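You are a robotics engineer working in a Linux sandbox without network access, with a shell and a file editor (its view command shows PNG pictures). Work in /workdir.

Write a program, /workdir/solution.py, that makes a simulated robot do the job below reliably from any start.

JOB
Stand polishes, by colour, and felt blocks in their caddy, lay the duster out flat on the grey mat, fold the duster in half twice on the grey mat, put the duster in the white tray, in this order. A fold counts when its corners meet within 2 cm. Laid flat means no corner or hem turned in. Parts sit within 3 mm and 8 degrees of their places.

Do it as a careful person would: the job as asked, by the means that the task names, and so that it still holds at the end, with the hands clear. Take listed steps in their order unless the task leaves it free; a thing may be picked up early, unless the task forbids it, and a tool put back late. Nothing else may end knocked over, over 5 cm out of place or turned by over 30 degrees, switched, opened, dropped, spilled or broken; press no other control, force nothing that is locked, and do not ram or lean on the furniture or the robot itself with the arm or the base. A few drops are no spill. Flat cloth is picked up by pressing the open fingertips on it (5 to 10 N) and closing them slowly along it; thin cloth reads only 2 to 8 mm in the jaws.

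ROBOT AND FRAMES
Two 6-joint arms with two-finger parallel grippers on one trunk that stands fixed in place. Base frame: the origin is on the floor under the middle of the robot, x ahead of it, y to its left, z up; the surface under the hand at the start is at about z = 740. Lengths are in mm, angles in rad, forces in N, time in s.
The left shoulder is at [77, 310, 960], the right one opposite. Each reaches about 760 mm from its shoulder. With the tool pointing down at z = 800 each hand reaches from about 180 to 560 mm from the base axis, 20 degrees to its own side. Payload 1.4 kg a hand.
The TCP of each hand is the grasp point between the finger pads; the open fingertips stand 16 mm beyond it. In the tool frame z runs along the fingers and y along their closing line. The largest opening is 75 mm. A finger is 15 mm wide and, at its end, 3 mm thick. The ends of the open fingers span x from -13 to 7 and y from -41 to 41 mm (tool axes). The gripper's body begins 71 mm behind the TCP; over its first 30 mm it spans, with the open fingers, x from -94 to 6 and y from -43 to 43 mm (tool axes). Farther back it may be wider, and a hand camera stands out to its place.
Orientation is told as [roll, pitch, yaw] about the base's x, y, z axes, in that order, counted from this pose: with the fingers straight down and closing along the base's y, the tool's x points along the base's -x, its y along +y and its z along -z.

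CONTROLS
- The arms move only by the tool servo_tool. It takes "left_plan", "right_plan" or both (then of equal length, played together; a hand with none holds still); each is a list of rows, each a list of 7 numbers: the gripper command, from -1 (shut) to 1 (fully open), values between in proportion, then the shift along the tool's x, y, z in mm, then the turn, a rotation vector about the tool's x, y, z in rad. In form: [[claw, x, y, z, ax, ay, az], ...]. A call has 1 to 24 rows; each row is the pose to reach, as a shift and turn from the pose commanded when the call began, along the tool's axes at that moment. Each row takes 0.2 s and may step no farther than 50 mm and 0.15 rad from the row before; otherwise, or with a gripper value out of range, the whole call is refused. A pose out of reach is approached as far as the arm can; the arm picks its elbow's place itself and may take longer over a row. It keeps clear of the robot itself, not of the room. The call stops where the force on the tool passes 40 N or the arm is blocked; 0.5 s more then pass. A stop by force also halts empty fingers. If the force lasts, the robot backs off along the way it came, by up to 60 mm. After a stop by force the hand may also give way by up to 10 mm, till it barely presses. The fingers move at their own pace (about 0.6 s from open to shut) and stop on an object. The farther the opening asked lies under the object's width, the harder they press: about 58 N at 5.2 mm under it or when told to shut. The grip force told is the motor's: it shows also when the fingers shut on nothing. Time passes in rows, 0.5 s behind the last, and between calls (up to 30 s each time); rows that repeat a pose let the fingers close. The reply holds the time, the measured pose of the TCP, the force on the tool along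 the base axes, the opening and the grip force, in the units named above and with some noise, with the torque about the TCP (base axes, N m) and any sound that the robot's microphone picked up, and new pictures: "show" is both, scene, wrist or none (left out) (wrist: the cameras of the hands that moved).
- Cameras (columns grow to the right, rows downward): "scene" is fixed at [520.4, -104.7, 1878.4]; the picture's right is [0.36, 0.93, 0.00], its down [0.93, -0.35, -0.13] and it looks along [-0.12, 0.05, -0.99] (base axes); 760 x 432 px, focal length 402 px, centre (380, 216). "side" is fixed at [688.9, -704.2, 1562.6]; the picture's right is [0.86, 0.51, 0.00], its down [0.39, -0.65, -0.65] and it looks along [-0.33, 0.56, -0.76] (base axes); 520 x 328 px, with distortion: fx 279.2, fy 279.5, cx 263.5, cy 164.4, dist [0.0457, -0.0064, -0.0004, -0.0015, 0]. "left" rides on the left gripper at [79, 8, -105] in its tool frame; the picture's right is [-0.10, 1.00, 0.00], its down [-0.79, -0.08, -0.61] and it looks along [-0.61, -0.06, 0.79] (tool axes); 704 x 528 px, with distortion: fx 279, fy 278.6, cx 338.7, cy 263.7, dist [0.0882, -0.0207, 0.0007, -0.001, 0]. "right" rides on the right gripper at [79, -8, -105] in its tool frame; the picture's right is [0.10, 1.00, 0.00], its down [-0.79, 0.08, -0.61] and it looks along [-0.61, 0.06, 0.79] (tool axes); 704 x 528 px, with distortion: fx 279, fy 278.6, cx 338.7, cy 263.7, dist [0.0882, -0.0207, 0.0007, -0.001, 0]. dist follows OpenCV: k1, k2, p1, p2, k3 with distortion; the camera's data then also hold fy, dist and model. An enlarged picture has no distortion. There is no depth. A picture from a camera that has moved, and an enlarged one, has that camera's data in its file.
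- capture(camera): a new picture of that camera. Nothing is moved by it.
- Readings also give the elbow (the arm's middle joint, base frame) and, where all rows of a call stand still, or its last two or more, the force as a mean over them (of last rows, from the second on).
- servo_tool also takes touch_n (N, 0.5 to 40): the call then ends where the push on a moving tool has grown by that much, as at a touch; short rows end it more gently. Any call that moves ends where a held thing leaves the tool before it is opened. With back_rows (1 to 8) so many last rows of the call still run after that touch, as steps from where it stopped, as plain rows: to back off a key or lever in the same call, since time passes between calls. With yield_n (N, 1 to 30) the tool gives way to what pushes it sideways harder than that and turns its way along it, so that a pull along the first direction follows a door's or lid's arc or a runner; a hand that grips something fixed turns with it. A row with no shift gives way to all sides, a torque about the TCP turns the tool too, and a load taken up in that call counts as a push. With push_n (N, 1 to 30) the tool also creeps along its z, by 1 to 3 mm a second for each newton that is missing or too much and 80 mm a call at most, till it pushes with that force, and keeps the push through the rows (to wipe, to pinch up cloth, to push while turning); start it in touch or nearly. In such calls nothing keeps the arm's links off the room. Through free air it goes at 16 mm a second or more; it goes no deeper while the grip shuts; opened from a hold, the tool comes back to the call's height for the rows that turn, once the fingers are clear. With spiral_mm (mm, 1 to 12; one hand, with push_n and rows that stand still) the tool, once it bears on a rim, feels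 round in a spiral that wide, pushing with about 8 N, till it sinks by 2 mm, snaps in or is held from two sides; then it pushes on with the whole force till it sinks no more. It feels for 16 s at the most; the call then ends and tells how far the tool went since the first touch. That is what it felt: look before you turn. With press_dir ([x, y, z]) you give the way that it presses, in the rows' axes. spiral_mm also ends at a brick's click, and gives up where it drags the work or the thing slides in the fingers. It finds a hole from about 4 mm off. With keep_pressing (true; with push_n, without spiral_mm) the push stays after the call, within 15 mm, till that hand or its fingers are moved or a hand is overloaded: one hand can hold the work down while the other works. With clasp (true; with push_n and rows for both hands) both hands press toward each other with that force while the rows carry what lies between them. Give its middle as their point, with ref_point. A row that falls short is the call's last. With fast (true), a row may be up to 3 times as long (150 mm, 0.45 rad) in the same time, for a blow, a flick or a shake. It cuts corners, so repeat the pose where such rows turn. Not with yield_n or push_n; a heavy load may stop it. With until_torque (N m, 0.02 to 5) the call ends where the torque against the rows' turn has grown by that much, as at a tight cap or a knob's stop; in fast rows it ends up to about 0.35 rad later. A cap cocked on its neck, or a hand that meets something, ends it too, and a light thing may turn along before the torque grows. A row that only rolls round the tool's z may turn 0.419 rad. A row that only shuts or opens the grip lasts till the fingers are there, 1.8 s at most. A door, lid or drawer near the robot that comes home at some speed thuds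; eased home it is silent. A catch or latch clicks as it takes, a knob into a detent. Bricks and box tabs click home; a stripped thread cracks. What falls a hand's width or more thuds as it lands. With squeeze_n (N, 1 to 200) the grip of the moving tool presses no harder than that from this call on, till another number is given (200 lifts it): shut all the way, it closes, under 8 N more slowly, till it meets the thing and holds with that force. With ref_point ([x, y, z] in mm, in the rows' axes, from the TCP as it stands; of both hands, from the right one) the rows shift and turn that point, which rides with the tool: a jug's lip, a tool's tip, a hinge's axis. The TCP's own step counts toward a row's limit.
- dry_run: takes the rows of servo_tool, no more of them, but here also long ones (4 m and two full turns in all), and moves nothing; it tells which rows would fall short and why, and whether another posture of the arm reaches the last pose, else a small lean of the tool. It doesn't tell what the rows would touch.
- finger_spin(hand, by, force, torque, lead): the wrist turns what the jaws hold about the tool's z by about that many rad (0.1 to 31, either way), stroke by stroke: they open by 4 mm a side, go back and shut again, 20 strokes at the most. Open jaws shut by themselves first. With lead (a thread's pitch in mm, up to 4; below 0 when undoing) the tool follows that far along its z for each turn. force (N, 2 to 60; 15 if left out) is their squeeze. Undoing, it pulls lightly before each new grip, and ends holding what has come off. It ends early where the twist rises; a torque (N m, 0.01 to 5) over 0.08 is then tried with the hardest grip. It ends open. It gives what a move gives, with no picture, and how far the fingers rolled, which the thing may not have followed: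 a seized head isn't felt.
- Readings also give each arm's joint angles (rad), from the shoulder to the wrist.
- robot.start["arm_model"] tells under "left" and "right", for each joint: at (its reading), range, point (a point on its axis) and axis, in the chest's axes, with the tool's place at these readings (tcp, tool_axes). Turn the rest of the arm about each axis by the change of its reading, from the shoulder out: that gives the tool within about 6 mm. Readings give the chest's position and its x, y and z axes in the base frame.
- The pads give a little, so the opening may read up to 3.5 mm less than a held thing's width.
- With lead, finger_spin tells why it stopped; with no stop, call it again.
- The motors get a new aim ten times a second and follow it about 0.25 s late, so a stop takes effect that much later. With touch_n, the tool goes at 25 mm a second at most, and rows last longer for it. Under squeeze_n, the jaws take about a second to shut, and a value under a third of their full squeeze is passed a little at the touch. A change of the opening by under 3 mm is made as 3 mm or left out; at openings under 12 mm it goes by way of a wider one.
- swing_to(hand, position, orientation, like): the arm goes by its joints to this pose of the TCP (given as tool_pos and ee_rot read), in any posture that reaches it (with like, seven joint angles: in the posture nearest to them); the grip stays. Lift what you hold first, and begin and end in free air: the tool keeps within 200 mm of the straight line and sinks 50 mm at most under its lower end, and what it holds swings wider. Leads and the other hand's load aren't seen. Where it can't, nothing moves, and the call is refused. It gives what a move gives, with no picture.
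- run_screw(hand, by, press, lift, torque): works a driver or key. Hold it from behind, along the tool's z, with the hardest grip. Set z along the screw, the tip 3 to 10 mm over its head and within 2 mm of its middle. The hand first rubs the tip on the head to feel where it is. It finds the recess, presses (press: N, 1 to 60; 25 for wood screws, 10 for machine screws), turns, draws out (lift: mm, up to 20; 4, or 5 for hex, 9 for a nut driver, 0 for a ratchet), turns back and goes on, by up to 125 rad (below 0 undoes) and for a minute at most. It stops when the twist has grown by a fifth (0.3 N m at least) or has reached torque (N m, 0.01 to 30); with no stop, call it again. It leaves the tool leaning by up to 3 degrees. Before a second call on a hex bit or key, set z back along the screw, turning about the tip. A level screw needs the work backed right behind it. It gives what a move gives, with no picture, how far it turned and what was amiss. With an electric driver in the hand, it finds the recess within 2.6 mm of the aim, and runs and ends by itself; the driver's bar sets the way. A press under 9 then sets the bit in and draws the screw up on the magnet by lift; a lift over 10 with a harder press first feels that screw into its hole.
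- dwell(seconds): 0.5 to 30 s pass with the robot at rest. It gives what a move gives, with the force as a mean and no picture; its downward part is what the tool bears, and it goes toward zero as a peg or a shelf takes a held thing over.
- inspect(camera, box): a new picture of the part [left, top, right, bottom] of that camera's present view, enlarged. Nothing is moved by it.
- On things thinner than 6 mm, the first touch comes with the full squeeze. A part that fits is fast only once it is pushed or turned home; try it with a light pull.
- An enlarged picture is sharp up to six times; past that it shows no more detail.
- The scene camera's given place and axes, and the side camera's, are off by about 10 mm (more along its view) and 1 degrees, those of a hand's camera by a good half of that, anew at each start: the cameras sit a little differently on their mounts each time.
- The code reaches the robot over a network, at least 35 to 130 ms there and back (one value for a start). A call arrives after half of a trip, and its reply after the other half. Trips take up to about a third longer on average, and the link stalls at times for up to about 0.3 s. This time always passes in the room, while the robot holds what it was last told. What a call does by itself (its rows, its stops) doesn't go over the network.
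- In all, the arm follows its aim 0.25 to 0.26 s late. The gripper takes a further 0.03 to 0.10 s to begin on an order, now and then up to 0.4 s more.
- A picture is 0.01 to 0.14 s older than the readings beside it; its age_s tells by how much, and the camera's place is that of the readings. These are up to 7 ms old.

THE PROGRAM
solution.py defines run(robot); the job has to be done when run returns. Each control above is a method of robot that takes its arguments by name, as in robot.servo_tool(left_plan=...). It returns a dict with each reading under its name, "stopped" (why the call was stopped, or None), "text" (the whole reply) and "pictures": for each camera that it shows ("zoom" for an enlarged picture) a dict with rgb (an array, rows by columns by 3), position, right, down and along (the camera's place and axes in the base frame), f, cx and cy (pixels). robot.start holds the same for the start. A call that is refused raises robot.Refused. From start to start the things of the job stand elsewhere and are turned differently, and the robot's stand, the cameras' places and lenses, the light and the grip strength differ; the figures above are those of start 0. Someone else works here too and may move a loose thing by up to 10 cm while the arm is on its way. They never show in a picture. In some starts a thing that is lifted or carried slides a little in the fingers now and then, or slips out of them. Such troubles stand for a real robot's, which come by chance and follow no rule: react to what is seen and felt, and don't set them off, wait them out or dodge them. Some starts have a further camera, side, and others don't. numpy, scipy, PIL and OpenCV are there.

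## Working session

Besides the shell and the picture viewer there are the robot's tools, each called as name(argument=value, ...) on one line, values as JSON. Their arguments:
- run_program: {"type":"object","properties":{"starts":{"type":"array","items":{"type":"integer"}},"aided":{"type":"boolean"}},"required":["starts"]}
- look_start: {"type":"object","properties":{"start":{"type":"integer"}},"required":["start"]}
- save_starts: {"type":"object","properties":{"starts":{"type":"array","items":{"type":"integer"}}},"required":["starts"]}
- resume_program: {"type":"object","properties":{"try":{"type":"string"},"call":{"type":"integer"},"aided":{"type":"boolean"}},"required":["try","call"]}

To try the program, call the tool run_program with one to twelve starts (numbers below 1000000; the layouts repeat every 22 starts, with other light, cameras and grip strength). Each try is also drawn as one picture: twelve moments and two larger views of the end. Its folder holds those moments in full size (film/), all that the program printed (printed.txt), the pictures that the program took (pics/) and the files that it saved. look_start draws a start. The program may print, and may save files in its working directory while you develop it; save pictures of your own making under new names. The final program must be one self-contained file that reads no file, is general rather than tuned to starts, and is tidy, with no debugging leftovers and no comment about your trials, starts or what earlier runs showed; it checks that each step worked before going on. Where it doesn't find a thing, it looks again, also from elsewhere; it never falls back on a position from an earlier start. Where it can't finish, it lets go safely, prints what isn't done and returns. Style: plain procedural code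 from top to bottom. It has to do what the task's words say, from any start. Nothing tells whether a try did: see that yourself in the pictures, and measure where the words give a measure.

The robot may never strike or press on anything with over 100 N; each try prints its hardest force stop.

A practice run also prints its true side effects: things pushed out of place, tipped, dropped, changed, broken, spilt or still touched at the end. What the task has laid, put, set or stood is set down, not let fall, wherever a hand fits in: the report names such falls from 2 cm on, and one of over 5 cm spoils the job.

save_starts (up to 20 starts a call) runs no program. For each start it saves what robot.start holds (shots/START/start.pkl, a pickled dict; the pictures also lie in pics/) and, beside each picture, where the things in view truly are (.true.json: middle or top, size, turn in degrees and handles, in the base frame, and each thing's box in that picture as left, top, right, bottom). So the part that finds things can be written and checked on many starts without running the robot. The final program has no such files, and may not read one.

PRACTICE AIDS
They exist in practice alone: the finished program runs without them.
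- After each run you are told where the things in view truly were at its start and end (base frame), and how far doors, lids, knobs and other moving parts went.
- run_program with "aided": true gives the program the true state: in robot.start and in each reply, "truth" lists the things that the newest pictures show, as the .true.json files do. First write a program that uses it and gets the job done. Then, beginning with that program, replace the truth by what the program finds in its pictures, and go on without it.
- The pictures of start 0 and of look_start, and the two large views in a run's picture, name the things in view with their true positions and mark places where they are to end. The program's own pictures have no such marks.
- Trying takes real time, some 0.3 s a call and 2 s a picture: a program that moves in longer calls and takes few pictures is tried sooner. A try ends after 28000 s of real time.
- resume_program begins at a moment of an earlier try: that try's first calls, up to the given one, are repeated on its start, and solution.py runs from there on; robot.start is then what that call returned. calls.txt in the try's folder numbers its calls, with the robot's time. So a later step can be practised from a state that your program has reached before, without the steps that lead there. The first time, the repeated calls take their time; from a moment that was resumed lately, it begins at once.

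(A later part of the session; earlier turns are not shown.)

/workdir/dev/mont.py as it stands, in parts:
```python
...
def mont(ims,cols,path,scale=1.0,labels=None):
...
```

```bash
cd /workdir/dev; cat e4.py; grep -n "^def " exp.py; sed -n 1,75p exp.py; cat /workdir/solution.py
```

```text
from e3 import *
def lpath(h,spots,yaw,tilt,toward,leans,opening=0):
    out=[]
    for p,l in zip(spots,leans):
        opts=sorted(itertools.product(np.arange(-.6,.76,.1),(0,-.15,.15,-.3,.3)),key=lambda o:abs(o[0]-l)+1.1*abs(o[1]))
        out.append(next((T for T in (leaned(tip_pose(p,yaw,tilt+t),p,toward,a) for a,t in opts) if workable(h,[T],opening)),None))
        if out[-1] is None: log('no pose',h,p);raise Unfinished('no pose')
    return out
def sfold(n,depth=36,op=36,force=7,ins=None,tilt=.58,x0=-110,lean=.4,over=0,rf=3,look=True,air=0,extra=6,short=6,to=.3,tc=.7,oi=4.5,f2=7):
    m=STATE['mat'][:2,3];d=see_duster();c=d['corners'];c0=corners()[:,:2]
    ax=unit(c[1]+c[2]-c[0]-c[3]);across=np.array([-ax[1],ax[0]]);o=STATE.get('open') if n==2 else None
    ins=ins or ({h:8 for h in HANDS} if n==1 else {h:oi if h==o else 18 for h in HANDS});TL={h:tilt if n==1 else to if h==o else tc for h in HANDS}
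    order=np.argsort(c0@ax);held,free=order[:2],order[2:]
    S={};G={};Y={};z0=742+n
    for h,side,dist in (('right',d['sides'][0],depth),('left',d['sides'][2],-depth)):
        inw=-SIDE[h]*across;S[h]=edge_at(side,dist)[0]+inw*ins[h];Y[h]=heading(inw)
        if h==o: t=edge_at(side,dist+18)[0]-edge_at(side,dist-18)[0];Y[h]=heading(t)+np.pi/2
        G[h]=best_tilt(h,at(S[h],743 if h==o else z0),Y[h],TL[h],op,.2,.76)
    near=(c[0]+c[3])/2;sh=np.array([m[0]+x0-near[0],0]);H=300-depth-op/2;U=150-depth-op/2
    rel=lambda h,x,z,s=0:at(S[h]+sh+s+ax*(x-depth),742+z)
    up={h:lpath(h,[at(S[h],790),at(S[h]+ax*15,870),rel(h,-10,H-30),rel(h,-35,H+14)],Y[h],TL[h],ax,[0,.1,0,0]) for h in HANDS}
    dn={h:lpath(h,[rel(h,*p) for p in ((-20,H-2),(15,H-18),(60,H-45),(120,H-98),(175,U))],Y[h],TL[h],ax,[0]*5) for h in HANDS}
    log('gap',round(gap_between_arms(G,op)))
    set_jaws({h:op for h in HANDS});travel({h:raised(h,shifted(G[h],at(SIDE[h]*across*40,0)),900) for h in HANDS});travel({h:raised(h,shifted(G[h],at(SIDE[h]*across*10,0)),830) for h in HANDS})
    press_down(G,force);set_jaws({h:0 for h in HANDS},int(op/4.5));c1=tb();w=[width(h) for h in HANDS]
    move({h:[shifted(G[h],UP*15)] for h in HANDS},10)
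    log('S%d W'%n,w,[width(h) for h in HANDS],'held',I(held),'g',I((c1-c0)@ax))
    if look: zsnap('up',o or 'left');STATE['wc']=None
    move(up,20);tb();log('S hang',I(corners()[:,2]-742),[width(h) for h in HANDS])
    if look: wsnap('hang',o or 'left')
    move(dn,15);csnap('half',200);e=corners()
    mine=c0[held].mean(0)+sh;s=e[free,:2].mean(0)-mine
    if n==1:
        pair={h:(held[np.argmax(SIDE[h]*c0[held,1])],free[np.argmax(SIDE[h]*e[free,1])]) for h in HANDS};s={h:e[b,:2]-c0[a]-sh for h,(a,b) in pair.items()}
        gap_=(s['left']-s['right'])@across;s={h:s[h]-SIDE[h]*across*gap_/2+ax*short for h in HANDS}
    else: s={h:s for h in HANDS}
    log('S half',I(e[free]-at(mine,742)),I(list(s.values())))
    f=depth+op/2
    back={h:lpath(h,[rel(h,*p,s[h]) for p in ((142,U-4),(142-U*.45,U*.8),(f+6-over,36),(f-over,24),(f,2*n+8))],Y[h],TL[h],-ax,[0,0,lean,lean,lean]) for h in HANDS}
    move(back,10)
    E={h:shifted(G[h],at(sh+s[h]+ax*op/2,2*n-1)) for h in HANDS}
    if look: zsnap('touch',o or 'left');STATE['wc']=None
    if air: move({h:[shifted(E[h],UP*air)] for h in HANDS},8)
    else: follow({h:[reading_for(h,shifted(E[h],UP*3)),pressing(h,E[h],rf)] for h in HANDS},6)
    log('S tips',I([tipxy(h)-apply(E[h],[7,0,16])[:2] for h in HANDS]),[STATE['reply'][h+'_force'][2] for h in HANDS])
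    if look: zsnap('pressed',o or 'left');STATE['wc']=None
    k=int((op+extra)/4.5);u=np.r_[np.linspace(0,1,k+1)[1:],1]
    E1={h:shifted(E[h],at(-ax*(op+extra)/2,0)) for h in HANDS}
    play({h:[shifted(ARMS[h]['command'],at(-ax*(op+extra)/2*x,0)) for x in u] for h in HANDS},{h:(op+extra)*u for h in HANDS})
    if look: zsnap('open',o or 'left');STATE['wc']=None
    move({h:[shifted(E1[h],UP*35),shifted(E1[h],at(SIDE[h]*across*60,90))] for h in HANDS},12);park(*HANDS)
    csnap('fold%d'%n,200 if n==1 else 125);e=corners()[:,:2]
    if n==1: log('F1',errs(),I([e[a]-e[b] for a,b in pair.values()]))
    else: log('F2 rel',I(e-e.mean(0)),'max %.1f'%spread())
    save('fold%d'%n)
def ufold(n,e=37.5,op=38,force=7,tilt=.58,to=.45,tc=.68,oi=4.5,ci=18,x0=40,rf=3,look=True,extra=4,short=0,opc=None,rel_='iron'):
    m=STATE['mat'][:2,3];d=see_duster();c=d['corners'];c0=corners()[:,:2]
    ax=unit(c[1]+c[2]-c[0]-c[3]);across=np.array([-ax[1],ax[0]]);o=STATE.get('open') if n==2 else None
    ins={h:8 if n==1 else oi if h==o else ci for h in HANDS};TL={h:tilt if n==1 else to if h==o else tc for h in HANDS}
    order=np.argsort(c0@ax);low,upp=order[:2],order[2:]
    if n==2:
        Bs=(2,3) if o=='left' else (0,1);low=sorted(low,key=lambda i:i not in Bs);upp=sorted(upp,key=lambda i:i not in Bs)
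    else: low=sorted(low,key=lambda i:-c0[i,1]);upp=sorted(upp,key=lambda i:-c0[i,1])
    S={};G={};Y={}
    for h,side,sg in (('right',d['sides'][0],1),('left',d['sides'][2],-1)):
        inw=-SIDE[h]*across;S[h]=edge_at(side,np.linalg.norm(side[-1]-side[0])/2+sg*e)[0]+inw*ins[h];Y[h]=heading(inw)
        G[h]=best_tilt(h,at(S[h],743 if h==o else 742+n),Y[h],TL[h],op,.2,.76)
    far=(c[1]+c[2])/2;sh=np.array([m[0]+x0-far[0],0]);U=150-e-op/2;W=150+e-op/2
    rel=lambda h,x,z,s=0:at(S[h]+sh+s+ax*(x+150-e),742+z)
    up={h:lpath(h,[at(S[h],790),at(S[h],860),rel(h,-20,W-10),rel(h,40,W+14)],Y[h],TL[h],ax,[0,0,0,.1]) for h in HANDS}
    dn={h:lpath(h,[rel(h,*p) for p in ((28,W-2),(0,W-16),(-45,(W+U)/2-4),(-(W-U)-18,U+14))],Y[h],TL[h],ax,[.2,.2,.1,0]) for h in HANDS}
    log('gap',round(gap_between_arms(G,op)),'B-T',I([c0[low[0]]-c0[low[1]],c0[upp[0]]-c0[upp[1]]]))
    set_jaws({h:op for h in HANDS});travel({h:raised(h,shifted(G[h],at(SIDE[h]*across*40,0)),900) for h in HANDS});travel({h:raised(h,shifted(G[h],at(SIDE[h]*across*10,0)),830) for h in HANDS})
    press_down(G,force);t0=[tipxy(h)-S[h] for h in HANDS]
    if look: zsnap('press',o or 'right');STATE['wc']=None
    set_jaws({h:0 for h in HANDS},int(op/4.5));c1=tb();w=[width(h) for h in HANDS]
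    move({h:[shifted(G[h],UP*15)] for h in HANDS},10)
    log('U%d W'%n,w,[width(h) for h in HANDS],'tip',I(t0),'g',I(((c1-c0)@ax)[[*low,*upp]]))
    if look: zsnap('up',o or 'right');STATE['wc']=None
    move(up,20);tb();z=corners();log('U hang',I(z[[*low,*upp]]-at(z[:,:2].mean(0),742)),[width(h) for h in HANDS])
    move(dn,15);csnap('half',200);q=corners()
    def offsets(q,frm):
        if n==2: return {h:q[low,:2].mean(0)-frm[upp].mean(0) for h in HANDS}
        s={h:q[low[k],:2]-frm[upp[k]] for k,h in enumerate(HANDS)};g=(s['left']-s['right'])@across
        return {h:s[h]-SIDE[h]*across*g/2-ax*short for h in HANDS}
    s=offsets(q,c0+sh);log('U half',I(q[low]-at(c0[upp].mean(0)+sh,742)),I(list(s.values())))
    back={h:lpath(h,[rel(h,*p,s[h]) for p in ((-40,U+14),(32,U+10),(24,U-3),(4,U-14),(-30,U*.55),(-U+36,24),(-U+14,2*n+8))],Y[h],TL[h],ax,[0,.1,.2,.2,.2,.1,0]) for h in HANDS}
    move(back,10);E={h:back[h][-1] for h in HANDS}
    for it in range(2):
        if it==0: csnap('over',140)
        else: tb()
        q2=corners();r=offsets(q2,q2[:,:2]);log('U over lowmoved',I(q2[low,:2]-q[low,:2]),'r',I(list(r.values())),'z',I(q2[:,2]-742))
        E={h:shifted(E[h],at(r[h]-ax*max(0,r[h]@ax),0)) for h in HANDS};move({h:[E[h]] for h in HANDS},5)
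    E={h:shifted(G[h],at((apply(E[h],tip_point(.6))-apply(G[h],tip_point(.6)))[:2],2*n)) for h in HANDS}
    tb();q3=corners()[:,:2]
    if rel_=='iron':
        follow({h:[reading_for(h,shifted(E[h],UP*3)),pressing(h,E[h],rf)] for h in HANDS},6)
        if look: zsnap('pressed',o or 'right');STATE['wc']=None
        k=int((op+extra)/4.5);u=np.r_[np.linspace(0,1,k+1)[1:],1]
        E1={h:shifted(E[h],at(-ax*(op+extra)/2,0)) for h in HANDS}
        play({h:[shifted(ARMS[h]['command'],at(-ax*(op+extra)/2*x,0)) for x in u] for h in HANDS},{h:(op+extra)*u for h in HANDS})
    else:
        E1={h:shifted(E[h],at(-ax*25,6)) for h in HANDS};u=np.r_[np.linspace(0,1,9)[1:],1]
        play({h:[shifted(ARMS[h]['command'],at(-ax*25*x,0)) for x in u] for h in HANDS},{h:50*u for h in HANDS})
    if look: zsnap('open',o or 'right');STATE['wc']=None
    move({h:[shifted(E1[h],UP*35),shifted(E1[h],at(SIDE[h]*across*60,90))] for h in HANDS},12);park(*HANDS)
    csnap('fold%d'%n,200 if n==1 else 125);q=corners()[:,:2];log('U release moved',I((q-q3)[[*low,*upp]]))
    if n==1: log('F1',errs(),I(q[low]-q[upp]))
    else: log('F2 rel',I((q-q.mean(0))[[*low,*upp]]),'max %.1f'%spread())
    save('fold%d'%n)
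def rfold(op=38,force=7,to=.55,tc=.62,oi=4.5,ci=20,so=20,sc=-12,lift=22,op2=36,z2=748,endx=-110,look=True,bias=0,lean=.4,way=1):
    m=STATE['mat'][:2,3];d=see_duster();c=d['corners'];c0=corners()[:,:2]
    ax=unit(c[1]+c[2]-c[0]-c[3]);across=np.array([-ax[1],ax[0]]);o=STATE['open'];k=[h for h in HANDS if h!=o][0]
    ins={o:oi,k:ci};TL={o:to,k:tc};sl={o:so,k:sc}
    order=np.argsort(c0@ax);Bs=(2,3) if o=='left' else (0,1);ix=[*sorted(order[:2],key=lambda i:i not in Bs),*sorted(order[2:],key=lambda i:i not in Bs)]
    S={};G={};G2={};P={};oc=c[:2] if o=='right' else c[2:];cc=c[2:] if o=='right' else c[:2];tr=ax*way
    for dy in (0,-30,30,-60,60):
      for h,side in (('right',d['sides'][0]),('left',d['sides'][2])):
        mid=oc.mean(0)+(h!=o)*.5*(cc.mean(0)-oc.mean(0))+ax*bias
        inw=-SIDE[h]*across;S[h]=side[np.argsort(np.abs((side-mid)@ax))[:7]].mean(0)+inw*ins[h]
        G[h]=best_tilt(h,at(S[h],743 if h==o else 744),heading(inw),TL[h],op,.2,.76);st=S[h]+inw*sl[h]
        G2[h]=shifted(G[h],at(inw*sl[h],z2-(743 if h==o else 744)))
        P[h]=fold_path(h,st,st+[m[0]+(endx if way>0 else 15)-d['middle'][0],dy],heading(inw),TL[h],tr)
      if all(P.values()): break
    log('gap',round(gap_between_arms(G,op)),round(gap_between_arms(G2,op)),'B-T',I([c0[ix[0]]-c0[ix[1]],c0[ix[2]]-c0[ix[3]]]))
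    set_jaws({h:op for h in HANDS});travel({h:raised(h,shifted(G[h],at(SIDE[h]*across*40,0)),900) for h in HANDS});travel({h:raised(h,shifted(G[h],at(SIDE[h]*across*10,0)),830) for h in HANDS})
    press_down(G,force);t0=[tipxy(h)-S[h] for h in HANDS]
    def note(name,pics=HANDS):
        q=tb();t={h:tipxy(h) for h in HANDS}
        log(name,[width(h) for h in HANDS],'g',I(((q-c0)@ax)[ix]),I(((q-c0)@across)[ix]),'pred',I([q[ix[j]]-mirror(q[ix[j+2]],t['left'],t['right']) for j in (0,1)]))
        if look:
            for h in pics: zsnap(name+('O' if h==o else 'C'),h);STATE['wc']=None
    set_jaws({h:0 for h in HANDS},int(op/4.5));move({h:[shifted(G[h],UP*lift)] for h in HANDS},8);note('tent')
    set_jaws({h:op2 for h in HANDS},4);move({h:[shifted(G2[h],UP*(lift-6)),G2[h]] for h in HANDS},8);settle({h:reading_for(h,G2[h]) for h in HANDS},1.5,2);note('astride')
    set_jaws({h:0 for h in HANDS},7);move({h:[shifted(G2[h],UP*12)] for h in HANDS},8);note('clamp')
    move({h:P[h][:4] for h in HANDS},15);tb();z=corners();log('hang',I(z[ix]-z.mean(0)),[width(h) for h in HANDS])
    move({h:P[h][4:] for h in HANDS},15);q=tb();log('down',I((q-q.mean(0))[ix]))
    if look: zsnap('downO',o);STATE['wc']=None
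    let_go(*HANDS);move({h:[shifted(where(h),at(SIDE[h]*across*60,20))] for h in HANDS});park(*HANDS)
    csnap('fold2');q=corners()[:,:2];log('F2 rel',I((q-q.mean(0))[ix]),'max %.1f'%spread());save('fold2')
def tubetest(x,ins,op,force,tilt=.6,h='right'):
    d=see_duster();c=d['corners'];c0=corners()[:,:2];ax=unit(c[1]+c[2]-c[0]-c[3]);across=np.array([-ax[1],ax[0]]);inw=-SIDE[h]*across
    side=d['sides'][0];S=edge_at(side,150+x)[0]+inw*ins;G={h:best_tilt(h,at(S,744),heading(inw),tilt,op,.2,.76)}
    hover(G,op);press_down(G,force);t=tipxy(h)-S;zsnap('p%d_%d'%(ins,op),h);STATE['wc']=None
    set_jaws({h:0},int(op/4.5));w=width(h);move({h:[shifted(G[h],UP*8)]},8);zsnap('shut',h);STATE['wc']=None
    move({h:[shifted(G[h],UP*45)]},8);zsnap('up',h);STATE['wc']=None
    log('tube',x,ins,op,force,'tip',I(t),'W',w,width(h))
    follow({h:[reading_for(h,G[h]),pressing(h,G[h],5)]},8);set_jaws({h:75},12);move({h:[shifted(G[h],UP*40)]},10);park(h);csnap('after',180)
def shut(hands,op,v):
    cmd=lambda n:{h:[ARMS[h]['command']]*n for h in hands}
    if v==0: set_jaws({h:0 for h in hands},int(op/4.5))
    elif v==1:
        r=[*np.arange(op-7,11.9,-7),0,0];play(cmd(len(r)),{h:r for h in hands})
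    elif v==2: play(cmd(2),{h:[0,0] for h in hands})
    elif v==3: play(cmd(8),{h:[0]*8 for h in hands},squeeze_n=6);play(cmd(2),{h:[0,0] for h in hands},squeeze_n=200)
def lab(n=12,op=36,force=7):
    rng=np.random.default_rng(int(abs(STATE['scene']['position'][0])*100));v0=rng.integers(4);E={'left':(0,3),'right':(1,2)}
    for i in range(n):
        if i%4==0:
            park(*HANDS);lay2(2);d=see_duster();c=corners()[:,:2];off={}
            for h,side in (('right',d['sides'][0]),('left',d['sides'][2])): a,b=c[list(E[h])];off[h]=(edge_at(side,150)[0]-(a+b)/2)@(unit(b-a)[::-1]*[-1,1])
        c=corners()[:,:2];G={};A={};x=rng.uniform(25,55)*rng.choice([-1,1]);v=(i+v0)%4
        for h in HANDS:
            a,b=c[list(E[h])];A[h]=unit(b-a);nn=A[h][::-1]*[-1,1];inw=-SIDE[h]*nn
            G[h]=best_tilt(h,at((a+b)/2+nn*off[h]*.85+A[h]*x*SIDE[h]+inw*9,743),heading(inw),.58,op,.3,.76)
        if i%4==0: hover(G,op)
        else: set_jaws({h:op for h in HANDS})
        press_down(G,force);shut(HANDS,op,v);w=[width(h) for h in HANDS];c1=tb()
        move({h:[shifted(G[h],UP*15)] for h in HANDS},10);c2=tb()
        log('LAB',v,' '.join('%s W %.1f %.1f g %s %s'%(h[0],w[k],width(h),I((c1-c)[list(E[h])]@A[h]),I((c2-c)[list(E[h])]@A[h])) for k,h in enumerate(HANDS)))
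        follow({h:[reading_for(h,G[h]),pressing(h,G[h],5)] for h in HANDS},8);set_jaws({h:56 for h in HANDS},8);move({h:[shifted(G[h],UP*30)] for h in HANDS},12);tb()
    for s,op,turn in ((32,32,0),(45,50,0),(40,44,1),(50,44,.5)):
        c=corners()[:,:2];G={}
        for h,k in (('left',0),('right',1)):
            inw=unit(c.mean(0)-c[k]);G[h]=best_tilt(h,at(c[k]+inw*s,743),heading(inw)+(SIDE[h]*np.pi/2*turn if turn<1 else -SIDE[h]*np.pi/2*(-1)),.5,op,.1,.9)
        hover(G,op);press_down(G,force);shut(HANDS,op,1);w=[width(h) for h in HANDS];move({h:[shifted(G[h],UP*30)] for h in HANDS},10)
        log('DIAG',s,op,turn,w,[width(h) for h in HANDS]);zsnap('d%d'%s,'left');STATE['wc']=None
        follow({h:[reading_for(h,G[h]),pressing(h,G[h],5)] for h in HANDS},8);set_jaws({h:op+12 for h in HANDS},8);move({h:[shifted(G[h],UP*30)] for h in HANDS},12);tb()
5:def keepkp(h):
9:def pinch0(G,opening=32,force=7,rows=8,z=743,name='',above=True):
24:def release(G,opening=36,force=3,z=744,rows=6,name=''):
33:def arc(G0,G1,height,z0=758,z1=752,n=12,speed=15):
42:def cal(robot):
49:def msnap(name):
51:def zsnap(name,hand,w=70):
58:def epinch(G,depth=22,opening=32,force=7,rows=8,z=743,name='',follow_in=1.0,lift=15,roll=0,verbose=True):
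82:def reach_tilt(h,xy,z,yaw,least=.3,most=.72):
87:def az(h,xy): return heading(np.array(xy)-ARMS[h]['points'][0,:2])
88:def stroke0(S,force=5,opening=0,name=''):
103:def leaned0(place,yaw,tilt,toward,lean):
107:def errs():
110:def fold1(inset=40,opening=36,tilt=.45,name=''):
128:def fold2(h,inset=50,opening=40,tilt=.45,force=7,name='',way=1):
143:def watch(name,o):
150:def fold2b(h,inset=75,opening=40,tilt=.45,force=7,way=-1,path=None,o=None):
164:def cloth_text(d):
167:def lay_out():
175:def dpinch(h,p,yaw,tilt,opening,force,name='d'):
183:def ctext():
186:def fold1b(path,inset=40,opening=36,tilt=.45,name='',spread=0):
199:def ssnap(name,c=None,r=190,z=800):
206:def apart(T,opening=0):
209:def best_tilt(h,spot,yaw,wish,opening=0,lo=-.3,hi=1.2):
214:def foldB2(off=15,op_far=44,op_near=30,in_far=26,in_near=16,look=True,pull=4):
238:def dry(P):
244:def slide_path(h,spots):
253:def turn2(along=120,across=50,way=-1,force=5,shift=-25,look=True):
266:def foldB1(op={'left':44,'right':60},ins={'left':18,'right':21},tilt=.65,look=True,endx=-110,force=7):
287:def pop():
291:def foldB(kind='along',op=44,ins=18,off=0,force=7,tilt=.62,opl=40,insl=18,roll=.08,look=True,endx=-110,rate=4.5,offl=0,pre=None,tries=1):
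324:def tb():
326:def ptrial(seq,op,force,opl=50,ins=18,insl=20,rate=4.5,final=False,tilt=.62,endx=-110):
import core
from core import *
from devutil import *
KP=[]
def keepkp(h):
    r=STATE['reply'];q=read_joints(h);qc=ideal_joints(h,ARMS[h]['command'],q)[0];T,P,A=chain(h,q)
    tau=np.cross(A,T[:3,3]-P)@np.array(r[h+'_force'])/1000+A@np.array(r[h+'_wrist_torque'])
    log('kp',h,(q-qc)*1000,tau*10)
def pinch0(G,opening=32,force=7,rows=8,z=743,name='',above=True):
    """G: hand -> (xy,yaw,tilt)"""
    T={h:tip_pose(at(g[0],z),g[1],g[2]) for h,g in G.items()}
    set_jaws({h:opening for h in G})
    travel({h:raised(h,T[h],T[h][2,3]+90) for h in G})
    move({h:[shifted(T[h],UP*12)] for h in G},20)
    settle({h:reading_for(h,shifted(T[h],UP*12)) for h in G},1.5,2)
    follow({h:[reading_for(h,T[h]),pressing(h,T[h],force)] for h in G},8)
    for h in G: log(tool_text(h),'want',G[h][0]);keepkp(h)
    set_jaws({h:0 for h in G},rows)
    for h in G: log(tool_text(h))
    move({h:[shifted(T[h],UP*15)] for h in G},10)
    for h in G:
        log(tool_text(h))
        if name: wsnap(name,h)
def release(G,opening=36,force=3,z=744,rows=6,name=''):
    T={h:tip_pose(at(g[0],z),g[1],g[2]) for h,g in G.items()}
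    if force: follow({h:[reading_for(h,T[h]),pressing(h,T[h],force)] for h in G},8)
    else: move({h:[T[h]] for h in G},8)
    for h in G:
        log('rel',tool_text(h),'want',G[h][0])
        if name: wsnap(name,h)
    set_jaws({h:opening for h in G},rows)
    move({h:[shifted(T[h],UP*30),raised(h,T[h],T[h][2,3]+100)] for h in G},15)
def arc(G0,G1,height,z0=758,z1=752,n=12,speed=15):
    P={}
    for h in G0:
        a,b=G0[h],G1[h];P[h]=[]
        for s in np.linspace(0,1,n+1)[1:]:
            u=(1-np.cos(np.pi*s))/2*.5+s*.5
            xy=a[0]+(b[0]-a[0])*u
            P[h].append(tip_pose(at(xy,z0+(z1-z0)*u+height*np.sin(np.pi*s)**.8),a[1]+(b[1]-a[1])*u,a[2]+(b[2]-a[2])*u))
    move(P,speed)
def cal(robot):
    begin(robot)
    for h in HANDS: set_up_arm(h)
    park(*HANDS)
    calibrate_scene_camera()
    for h in HANDS: calibrate_arm(h)
    save('cal')
def msnap(name):
    m=STATE['mat'][:2,3];snap(name,m+[-240,-240],m+[220,240])
def zsnap(name,hand,w=70):
    v=STATE['scene'];a=ARMS[hand]
    c=STATE.get('wc') or hand_view(hand);STATE['wc']=c
    u=project(c,[0,0,10],a['mount'])
    r=STATE['robot'].inspect(camera=hand,box=[int(u[0]-w*1.33),int(u[1]-w*1.2),int(u[0]+w*1.33),int(u[1]+w*.8)])
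    SN[0]+=1;im=r['pictures']['zoom']['rgb'][...,::-1]
    cv2.imwrite('s%02d_%s.png'%(SN[0],name),cv2.resize(np.clip((im/255.)**.75*255,0,255).astype('uint8'),(400,300),interpolation=cv2.INTER_AREA))
def epinch(G,depth=22,opening=32,force=7,rows=8,z=743,name='',follow_in=1.0,lift=15,roll=0,verbose=True):
    """G: hand -> (edge point, inward unit, yaw, tilt): inner finger stands depth inside the edge"""
    T={};T1={}
    for h,(p,n,yaw,tilt) in G.items():
        y=direction(yaw+np.pi/2);y=y*np.sign(y@n)
        inner=p+n*depth
        T[h]=tip_pose(at(inner-y*opening/2,z),yaw,tilt);c=pose(place=at(inner-y*opening/2,z));T[h]=nudged(c,np.r_[0,0,0,np.cross(at(y,0),-UP)*roll])@inverse(c)@T[h];T1[h]=shifted(T[h],at(y*(opening/2-1)*follow_in,0))
    set_jaws({h:opening for h in G})
    travel({h:raised(h,T[h],T[h][2,3]+70) for h in G})
    move({h:[shifted(T[h],UP*12)] for h in G},20)
    settle({h:reading_for(h,shifted(T[h],UP*12)) for h in G},1.5,2)
    follow({h:[reading_for(h,T[h]),pressing(h,T[h],force)] for h in G},8)
    for h in G:
        if verbose: log(tool_text(h),'want',apply(T[h],[0,0,16]))
    s=np.r_[np.linspace(0,1,rows+1)[1:],1]
    A={h:(pressing(h,T[h],force),pressing(h,T1[h],force)) for h in G}
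    play({h:[blend(*A[h],k) for k in s] for h in G},{h:opening*(1-s) for h in G})
    for h in G:
import sys,os; sys.path.insert(0,'/workdir/dev')
from e4 import *
def run(robot):
    cal(robot);LIMIT[0]=560
    if lay2(3): lab()
```

```bash
cd /workdir/runs; for d in $(ls | sort -V); do if [ -f $d/dev.txt ] && grep -q "F2" $d/dev.txt; then echo "== $d: $(grep -E '^\[[0-9]+ [0-9]+\] (F2|PT )' $d/dev.txt | cut -d']' -f2- | tr -d ' ' | tr '\n' ' ' | cut -c1-260)"; fi; done | tail -42
```

```text
== 036_start1: F2near-farL48.9R45.7|left-rightnear14.6far9.4|diag50.941.3 
== 037_start1: F2near-farL21.8R23.4|left-rightnear12.0far11.9|diag28.013.7 
== 038_start1: F2near-farL21.6R18.0|left-rightnear6.5far12.3|diag24.216.0 
== 039_start2: PTRop36F6:WL1.8WR2.0d13.6T15B-T[[4,35],[1,14]] PTRop36F6:WL2.9WR3.4d2.3T10B-T[[1,34],[7,15]] PTRop36F6:WL2.1WR2.5d6.9T13B-T[[-7,58],[7,5]] F2near-farL58.4R8.7|left-rightnear27.6far48.1|diag36.147.4 
== 039_start7: PTRop44F6:WL5.9WR2.2d5.9T13B-T[[6,-6],[3,6]] PTRop44F6:WL7.0WR5.3d5.1T19B-T[[10,-1],[2,5]] PTRop44F6:WL3.1WR4.8d4.4T18B-T[[13,6],[2,15]] F2near-farL15.2R15.2|left-rightnear19.2far7.1|diag17.318.5 
== 039_start9: PTLop44F6:WL2.7WR3.8d1.6T14B-T[[7,-3],[0,1]] PTLop44F6:WL2.7WR3.8d-0.5T12B-T[[5,-4],[1,2]] PTLop44F6:WL2.9WR6.3d1.0T14B-T[[6,-2],[1,2]] PTLop44F6:WL2.7WR3.8d0.5T12B-T[[7,-7],[14,15]] F2near-farL10.7R20.5|left-rightnear22.5far15.6|diag22.814.6 
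== 039_start15: PTLop36F10:WL3.2WR0.0d3.1T0B-T[[0,-7],[-2,2]] PTLop36F10:WL2.7WR2.7d1.0T13B-T[[-6,-9],[-2,3]] PTLop36F10:WL2.7WR2.4d9.0T11B-T[[38,21],[15,28]] F2near-farL43.5R31.8|left-rightnear38.6far24.1|diag38.154.2 
== 039_start16: PTSop44F10:WL0.0WR0.0d-0.8T-4B-T[[16,9],[1,3]] PTSop44F10:WL1.7WR4.1d-0.1T14B-T[[13,12],[4,-1]] PTSop44F10:WL2.7WR2.4d5.6T10B-T[[27,52],[-14,80]] F2near-farL58.6R81.2|left-rightnear45.3far45.1|diag101.038.2 
== 039_start17: PTRop44F10:WL1.8WR2.0d13.4T16B-T[[33,59],[19,7]] PTRop44F10:WL5.2WR2.0d4.8T3B-T[[30,55],[11,13]] PTRop44F10:WL1.8WR5.5d6.4T9B-T[[62,57],[9,31]] F2near-farL84.2R32.3|left-rightnear72.1far15.1|diag94.633.6 
== 041_start1: PTW3.03.9roll[-0.1-0.4][-0.1-0.4]tip0[0.5-2.1]tip1[1.3-3.4]gB[-14.15.]gT[-17.16.]pred[[11,3],[1,8]]B-T[[5,-2],[2,3]] PTW3.04.8roll[-0.3-0.1][-0.3-0.1]tip0[1.-1.1]tip1[1.-2.3]gB[-15.15.]gT[-22.16.]pred[[6,-2],[-7,-2]]B-T[[9,-3],[7,6]] F2got[[7,-13],[5,-4]]max15
== 041_start3: PTW1.82.5roll[0.6-0.4][0.6-0.4]tip0[1.6-1.2]tip1[-0.5-3.6]gB[-13.12.]gT[-17.14.]pred[[8,-3],[5,-1]]B-T[[7,-1],[10,8]] F2got[[7,-18],[10,-9]]max19.7 
== 041_start7: PTW2.52.0roll[-0.2-0.][-0.2-0.]tip0[-1.-0.6]tip1[2.61.5]gB[-4.8.]gT[-10.17.]pred[[3,-9],[3,10]]B-T[[6,-7],[-2,8]] PTW2.53.1roll[0.7-0.1][0.7-0.1]tip0[2.4-1.5]tip1[1.90.7]gB[-13.7.]gT[-18.14.]pred[[-7,-29],[-11,-9]]B-T[[15,1],[-9,15]] PTW2.83.1roll[0.2-0.3][0.2
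== 041_start11: PTW3.43.6roll[-0.4-0.4][-0.4-0.4]tip0[-0.4-1.9]tip1[-0.3-3.]gB[-9.4.]gT[-20.8.]pred[[2,-8],[-12,-10]]B-T[[4,0],[1,3]] PTW2.92.9roll[-0.4-0.5][-0.4-0.5]tip0[-0.5-2.7]tip1[2.8-0.9]gB[-12.15.]gT[-23.16.]pred[[7,4],[-8,0]]B-T[[27,10],[19,6]] F2got[[2,-29],[-6,-33]
== 041_start15: PTW5.92.2roll[0.0.1][-0.0.1]tip0[-0.40.4]tip1[0.11.9]gB[-13.15.]gT[-14.18.]pred[[3,-5],[-3,-1]]B-T[[5,-3],[0,2]] PTW3.29.7roll[2.80.4][0.30.1]tip0[-1.0.8]tip1[-2.21.2]gB[-15.6.]gT[-17.10.]pred[[-6,-27],[-10,-20]]B-T[[6,-3],[-2,4]] PTW3.02.4roll[2.5-0.1][0.4-0.
== 041_start16: PTW0.04.1roll[4.7-0.4][4.7-0.4]tip0[16.4-2.4]tip1[16.5-5.2]gB[-18.14.]gT[-20.15.]pred[[21,28],[14,33]]B-T[[4,-2],[3,3]] PTW2.73.4roll[0.12.8][0.12.8]tip0[1.6-1.6]tip1[2.80.4]gB[-9.15.]gT[-24.17.]pred[[10,-2],[-10,-6]]B-T[[15,3],[2,2]] PTW6.13.4roll[0.2-0.4][0.
== 042_start1: F2got[[-1,-2],[37,-24]]B-T[[-14,20],[24,-2]][2.4,1.8]max44.1 
== 042_start2: F2got[[-2,4],[34,-16]]B-T[[-9,15],[27,-5]][2.3,2.1]max37.6 
== 042_start5: F2got[[0,10],[11,17]]B-T[[0,-8],[11,-1]][5.4,2.0]max20.2 
== 042_start15: F2got[[-1,16],[9,30]]B-T[[-2,-7],[8,7]][2.4,1.9]max31.3 
== 042_start17: F2got[[31,74],[17,4]]B-T[[60,-124],[46,-194]][2.1,1.8]max200.1 
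== 047_start1: F2down[[-1,-2],[12,2]]got[[0,-2],[13,3]]B-T[[1,-9],[14,-4]][2.4,1.8]max15.2 
== 047_start2: F2down[[0,-2],[48,-29]]got[[1,-1],[46,-28]]B-T[[-24,27],[21,0]][1.7,2.0]max53.9 
== 047_start3: F2down[[301,17],[302,16]]got[[301,16],[303,14]]B-T[[-3,-2],[-1,-4]][0.0,0.0]max304.5 
== 047_start5: F2down[[0,3],[14,7]]got[[0,3],[14,7]]B-T[[1,-10],[15,-6]][3.4,2.0]max16.2 
== 047_start11: F2down[[-21,4],[22,-25]]got[[-20,4],[25,-23]]B-T[[-16,9],[29,-18]][2.5,1.7]max34.1 
== 047_start15: F2down[[-1,19],[8,20]]got[[-1,20],[11,22]]B-T[[1,-1],[13,1]][2.7,1.9]max24.6 
== 047_start16: F2down[[89,-25],[69,23]]got[[90,-26],[72,24]]B-T[[13,-74],[-5,-24]][0.0,1.7]max98.6 
== 047_start17: F2down[[27,1],[40,-14]]got[[28,1],[37,-12]]B-T[[-7,9],[2,-4]][2.0,2.1]max38.9 
== 048_start17: PTW[2.0,2.4]gB[-15,19]gT[-16,19]pred[[-8,-4],[0,2]] F2hang[14,11]got[[15,0],[28,18]][2.0,2.2]max33.3 
== 049_start17: PTW[2.5,5.0]gB[-13,19]gT[-13,15]pred[[-6,-4],[-2,4]] F2hang[6,5]got[[4,-2],[9,19]][2.4,4.5]max21.0 
== 050_start17: PTW[2.0,6.6]gB[-15,18]gT[-15,19]pred[[-8,-1],[1,8]] F2hang[13,7]got[[-16,12],[-2,19]][2.0,0.0]max20.6 
== 055_start1: PTdy-70B-T[[-6,-7],[-6,-4]]W[5.4,2.4]gB[-11,27]gT[-13,32]pred[[3,6],[19,6]] F2hang[-2,-13]down[[12,-18],[2,8]]got[[12,-19],[6,8]]B-T[-14,-32][2.7,2.1]max34.9 
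== 055_start5: PTdy-70B-T[[-7,-3],[-6,-3]]W[4.0,3.1]gB[-21,15]gT[-25,39]pred[[-26,22],[6,7]] F2hang[18,-10]down[[31,43],[8,21]]got[[31,43],[8,20]]B-T[-4,-8][4.0,3.1]max61.9 
== 055_start15: PTdy-70B-T[[3,-24],[4,-4]]W[5.1,4.9]gB[-35,31]gT[-58,34]pred[[3,-8],[-25,23]] F2hang[-3,9]down[[2,-9],[19,18]]got[[2,-9],[20,19]]B-T[-20,-33][4.9,4.3]max38.6 
== 055_start17: PTdy-70B-T[[0,-4],[-3,1]]W[7.8,2.9]gB[-18,22]gT[-24,22]pred[[18,-14],[15,-9]] F2hang[-27,-20]down[[-27,-26],[-10,-8]]got[[-25,-27],[-9,-8]]B-T[-22,-15][7.8,2.9]max38.6 
== 055_start23: PTdy-70B-T[[-7,-5],[-5,-3]]W[3.4,3.4]gB[-26,32]gT[-31,33]pred[[-2,1],[6,9]] F2hang[2,-12]down[[11,-12],[15,-18]]got[[13,-11],[20,-15]]B-T[-10,2][3.4,3.4]max26.4 
== 055_start27: PTdy-70B-T[[-4,-7],[-2,-8]]W[3.4,3.4]gB[-21,14]gT[-22,38]pred[[-23,31],[4,16]] F2hang[25,-7]down[[35,29],[10,14]]got[[35,29],[10,13]]B-T[-5,-12][3.4,3.1]max57.3 
== 055_start39: PTdy-70B-T[[-1,-4],[-2,-1]]W[10.6,3.8]gB[-18,20]gT[-23,21]pred[[7,-3],[6,0]] F2hang[-17,-17]down[[-15,-9],[-2,4]]got[[-11,-9],[0,5]]B-T[-13,-10][10.3,3.4]max16.4 
== 056_start39: F2rel[[-22,108],[-26,38],[87,-144],[-39,-2]]max273.6 
== 057_start39: F2rel[[6,21],[-3,-36],[9,10],[-13,4]]max57.7 
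== 058_start39: F2rel[[1,2],[-10,-18],[3,12],[7,4]]max31.8 
== 059_start39: F2rel[[4,0],[-12,2],[12,-10],[-3,10]]max26.8 
```

```bash
cd /workdir/runs; for d in $(ls | sort -V | head -40); do echo "$d: $(ls $d | grep '^s[0-9]' | sed 's/s[0-9]*_//;s/.png//' | tr '\n' ' ' | cut -c1-110)"; done; ls 010*; 
```

```text
003_start3: 
004_start4: 
004_start11: 
004_start15: 
005_start0: 
005_start3: 
005_start17: 
006_start15: start down shut up up there there open end 
007_start15: start p0 flat p1 p1 over r1 r1 fold1 
008_start15: v0a v0b v0up v0open v0end v1a v1b v1up v1open v1end v2a v2b v2up v2open v2end v3a v3b v3up v3open v3end 
009_start9: v0 v1 v2 v3 v4 v5 v6 v7 v8 
009_start14: v0 v1 v2 v3 v4 v5 v6 v7 v8 
009_start15: v0 v1 v2 v3 v4 v5 v6 v7 v8 
010_start15: v0 v0 v0 v0 v0 v0 v1 v1 v1 v1 v1 v1 v2 v2 v2 v2 v2 v2 v3 v3 v3 v3 v3 v3 
011_start15: laid p p up up dn dn fold1 
012_start3: before d d laid 
012_start4: before d d laid 
012_start9: before d d laid 
012_start11: before d d laid 
012_start14: before d d laid 
012_start15: before d d laid 
013_start15: s s smooth s s smooth 
014_start15: p p up up dn dn fold1 p up dn fold2 
015_start15: w0 w1 w2 w3 w4 w5 end fold2 
016_start15: side top top 
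017_start0: lay lay lay lay lay lay lay lay 
017_start1: lay lay fold1 d d 
017_start2: lay lay fold1 d d 
017_start4: lay lay fold1 d d 
017_start5: lay lay fold1 d d 
017_start7: lay lay lay fold1 d d 
017_start9: lay lay lay fold1 d d 
017_start10: lay lay lay lay fold1 d d 
017_start11: lay lay lay fold1 d d 
017_start16: lay lay lay fold1 d d 
017_start20: lay lay lay lay lay lay lay lay 
017_start21: lay lay fold1 d d 
018_start9: 
019_start9: f f f f f f f fold1 
020_start9: f f f f f fold1 
calls.txt
dev.txt
film
film.png
pics
printed.txt
s01_v0.png
s02_v0.png
s03_v0.png
s04_v0.png
s05_v0.png
s06_v0.png
s07_v1.png
s08_v1.png
s09_v1.png
s10_v1.png
s11_v1.png
s12_v1.png
s13_v2.png
s14_v2.png
s15_v2.png
s16_v2.png
s17_v2.png
s18_v2.png
s19_v3.png
s20_v3.png
s21_v3.png
s22_v3.png
s23_v3.png
s24_v3.png
solution.py
```

```bash
cd /workdir/runs; cat 007_start15/solution.py | cut -c1-200 | head -40; cut -c1-200 007_start15/dev.txt | grep -E "corners" ; cd ../dev; cat mont.py; python3 - <<'P'
import glob
from mont import *
fs=sorted(glob.glob('/workdir/runs/007_start15/s0*.png'))[3:]
def fit(i,W=400,H=280): s=min(W/i.shape[1],H/i.shape[0]);return cv2.resize(i,None,fx=s,fy=s,interpolation=cv2.INTER_AREA)
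mont([fit(cv2.imread(f)) for f in fs],3,'/workdir/out/a.png',1,[f.split('/')[-1][:-4] for f in fs])
P
```

```text
import sys; sys.path.insert(0,'/workdir/dev')
from exp import *
def run(robot):
    cal(robot)
    snap('start')
    c=corners();m=STATE['mat'][:2,3]
    h='left'
    p=(c[0,:2]+c[3,:2])/2+[0,-18]
    yaw=-1.2
    pinch({h:(p,yaw,.5)},30,name='p0')
    q=m+[-25,132]
    move({h:[tip_pose(at(q+[0,-150],765),yaw,.3),tip_pose(at(q,760),yaw,0)]},15)
    release({h:(q,yaw,0)})
    park(h);msnap('flat');save('flat')
    c=corners()[:,:2]
    G0={'left':(c[3]+[-14,-22],0,.6),'right':(c[2]+[-14,22],0,.6)}
    G1={'left':(c[0]+[14,-22],0,-.2),'right':(c[1]+[14,22],0,-.2)}
    pinch(G0,30,name='p1')
    arc(G0,G1,90)
    msnap('over')
    release(G1,force=0,z=750,name='r1')
    park(*HANDS);msnap('fold1');save('fold1')
[61 90] start corners [[-230, -207, -2], [-229, -509, -2], [75, -514, -1], [74, -212, 0]] 743.0 1.0
[77 125] flat corners [[-158, 189, 1], [-207, -109, -1], [93, -156, 1], [108, 145, 2]] 760.0 0.98
[90 148] over corners [[-180, 187, 1], [-194, -112, 1], [-193, -80, 3], [-158, 182, 9]] 777.0 0.44
[98 159] fold1 corners [[-178, 191, 1], [-196, -109, 1], [-198, -89, 4], [-148, 178, 6]] 766.0 0.47
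import cv2,sys,numpy as np
def mont(ims,cols,path,scale=1.0,labels=None):
    ims=[cv2.resize(i,None,fx=scale,fy=scale,interpolation=cv2.INTER_AREA if scale<1 else cv2.INTER_CUBIC) for i in ims]
    h=max(i.shape[0] for i in ims);w=max(i.shape[1] for i in ims)
    rows=(len(ims)+cols-1)//cols
    M=np.zeros((rows*h,cols*w,3),np.uint8)
    for k,i in enumerate(ims):
        if i.ndim==2:i=cv2.cvtColor(i,cv2.COLOR_GRAY2BGR)
        r,c=divmod(k,cols);M[r*h:r*h+i.shape[0],c*w:c*w+i.shape[1]]=i
        if labels: cv2.putText(M,str(labels[k]),(c*w+4,r*h+18),0,0.6,(0,255,255),2)
    cv2.imwrite(path,M)
```

View /workdir/out/a.png

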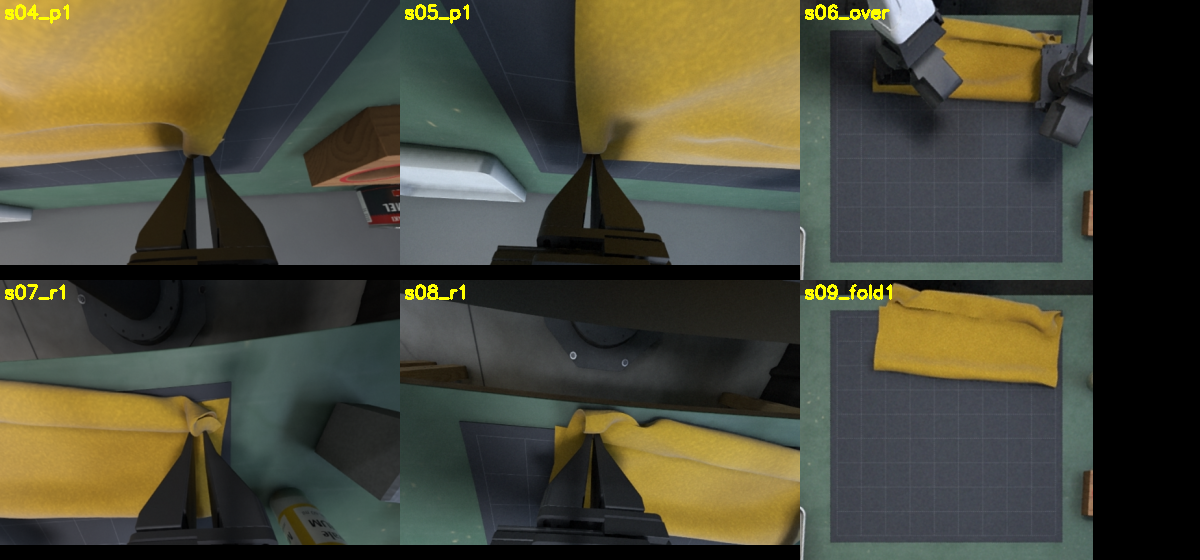

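```bash
cd /workdir/runs; for r in 008_start15 009_start15 010_start15; do echo == $r; tail -n +3 $r/solution.py | cut -c1-220; done; cd ../dev; python3 - <<'P'
import glob
from mont import *
fs=sorted(glob.glob('/workdir/runs/010_start15/s[0-9]*.png'))
def fit(i,W=260,H=195): s=min(W/i.shape[1],H/i.shape[0]);return cv2.resize(i,None,fx=s,fy=s,interpolation=cv2.INTER_AREA)
mont([fit(cv2.imread(f)) for f in fs],6,'/workdir/out/a.png',1,[f.split('/')[-1][:-4] for f in fs])
P
```

```text
== 008_start15
def run(robot):
    load(robot,'/workdir/runs/007_start15/cal.pkl')
    h='right'
    for i,(depth,opening,fi) in enumerate([(22,32,1),(14,32,1),(30,40,1),(10,24,0)]):
        STATE['robot'].capture(camera='scene')
        c=corners()[:,:2];log(c.round().tolist())
        e=unit(c[3]-c[0]);n=np.array([e[1],-e[0]])
        p=c[3]-e*22
        T=epinch({h:(p,n,heading(e),.2)},depth,opening,name='v%d'%i,follow_in=fi)[h]
        move({h:[shifted(T,at(n*25,55))]},15);zsnap('v%dup'%i,h,110)
        move({h:[shifted(T,at(-n*(depth-5),8))]},15)
        set_jaws({h:30},4);zsnap('v%dopen'%i,h)
        move({h:[shifted(T,at(-n*(depth-5),50))]},15);zsnap('v%dend'%i,h,110)
        park(h)
== 009_start15
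def run(robot):
    begin(robot)
    for h in HANDS: set_up_arm(h)
    park(*HANDS)
    calibrate_scene_camera()
    h='right';calibrate_arm(h)
    V=[dict(depth=14,opening=28,follow_in=0),dict(depth=22,opening=32,follow_in=0),dict(depth=32,opening=44,follow_in=0),
       dict(depth=14,opening=28,follow_in=0,roll=.06),dict(depth=22,opening=32,follow_in=0,roll=.06),dict(depth=32,opening=44,follow_in=0,roll=.06),
       dict(depth=26,opening=22,follow_in=0),dict(depth=34,opening=30,follow_in=0),dict(depth=22,opening=32,follow_in=0,roll=-.06)]
    spots=[(2,50),(2,125),(2,200),(0,70),(0,150),(0,230),(1,70),(1,150),(1,230)]
    k=int(abs(robot.start['left_tool_pos'][0])*10)%9
    for i,v in enumerate(V):
        d=see_duster();sd,dist=spots[(i+k)%9]
        p,n=edge_at(d['sides'][sd],dist)
        best=[]
        for yaw in (heading(n)+np.pi/2,heading(n)-np.pi/2):
            for tilt in (0,.2,.4,.6):
                q,ok=joints_for(h,tip_pose(at(p,770),yaw,tilt))
                if ok and joint_margin(h,q)>.1: best.append((tilt+abs(q[5])*.05,yaw,tilt))
        if not best: log('no reach',sd,dist);continue
        _,yaw,tilt=min(best)
        T=epinch({h:(p,n,yaw,tilt)},verbose=False,lift=35,**v)[h]
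        zsnap('v%d'%i,h,60);log(i,v,sd,dist,'tilt',tilt,'w',width(h),'top',STATE['robot'].truth['duster']['top_z'])
        move({h:[shifted(T,at(-n*5,8))]},15)
        set_jaws({h:30},2)
        move({h:[shifted(T,at(-n*5,50))]},25)
        park(h)
== 010_start15
def run(robot):
    load(robot,'/workdir/runs/007_start15/cal.pkl')
    h='right'
    V=[(34,30,0,7,2,50),(34,30,.3,7,2,150),(22,32,0,7,0,100),(22,32,.3,7,0,220)]
    for i,(depth,opening,tilt,force,sd,dist) in enumerate(V):
        d=see_duster();p,n=edge_at(d['sides'][sd],dist)
        yaw=wrapped(heading(n)+np.pi/2,np.pi)
        T=tip_pose(at(p+n*(depth-opening/2),742),yaw,tilt)
        set_jaws({h:opening});travel({h:shifted(T,UP*70)});move({h:[shifted(T,UP*12)]},20)
        follow({h:[reading_for(h,T),pressing(h,T,force)]},8)
        log(i,tool_text(h),STATE['reply'][h+'_wrist_torque']);zsnap('v%d'%i,h,45)
        for o in (opening-7,opening-14,opening-21,0):
            set_jaws({h:o},2);log(i,tool_text(h),STATE['reply'][h+'_wrist_torque']);zsnap('v%d'%i,h,45)
        move({h:[shifted(T,UP*30)]},10);zsnap('v%d'%i,h,45)
        move({h:[shifted(T,at(-n*5,8))]},15)
        set_jaws({h:30},2)
        move({h:[shifted(T,at(-n*5,50))]},25)
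        park(h)
```

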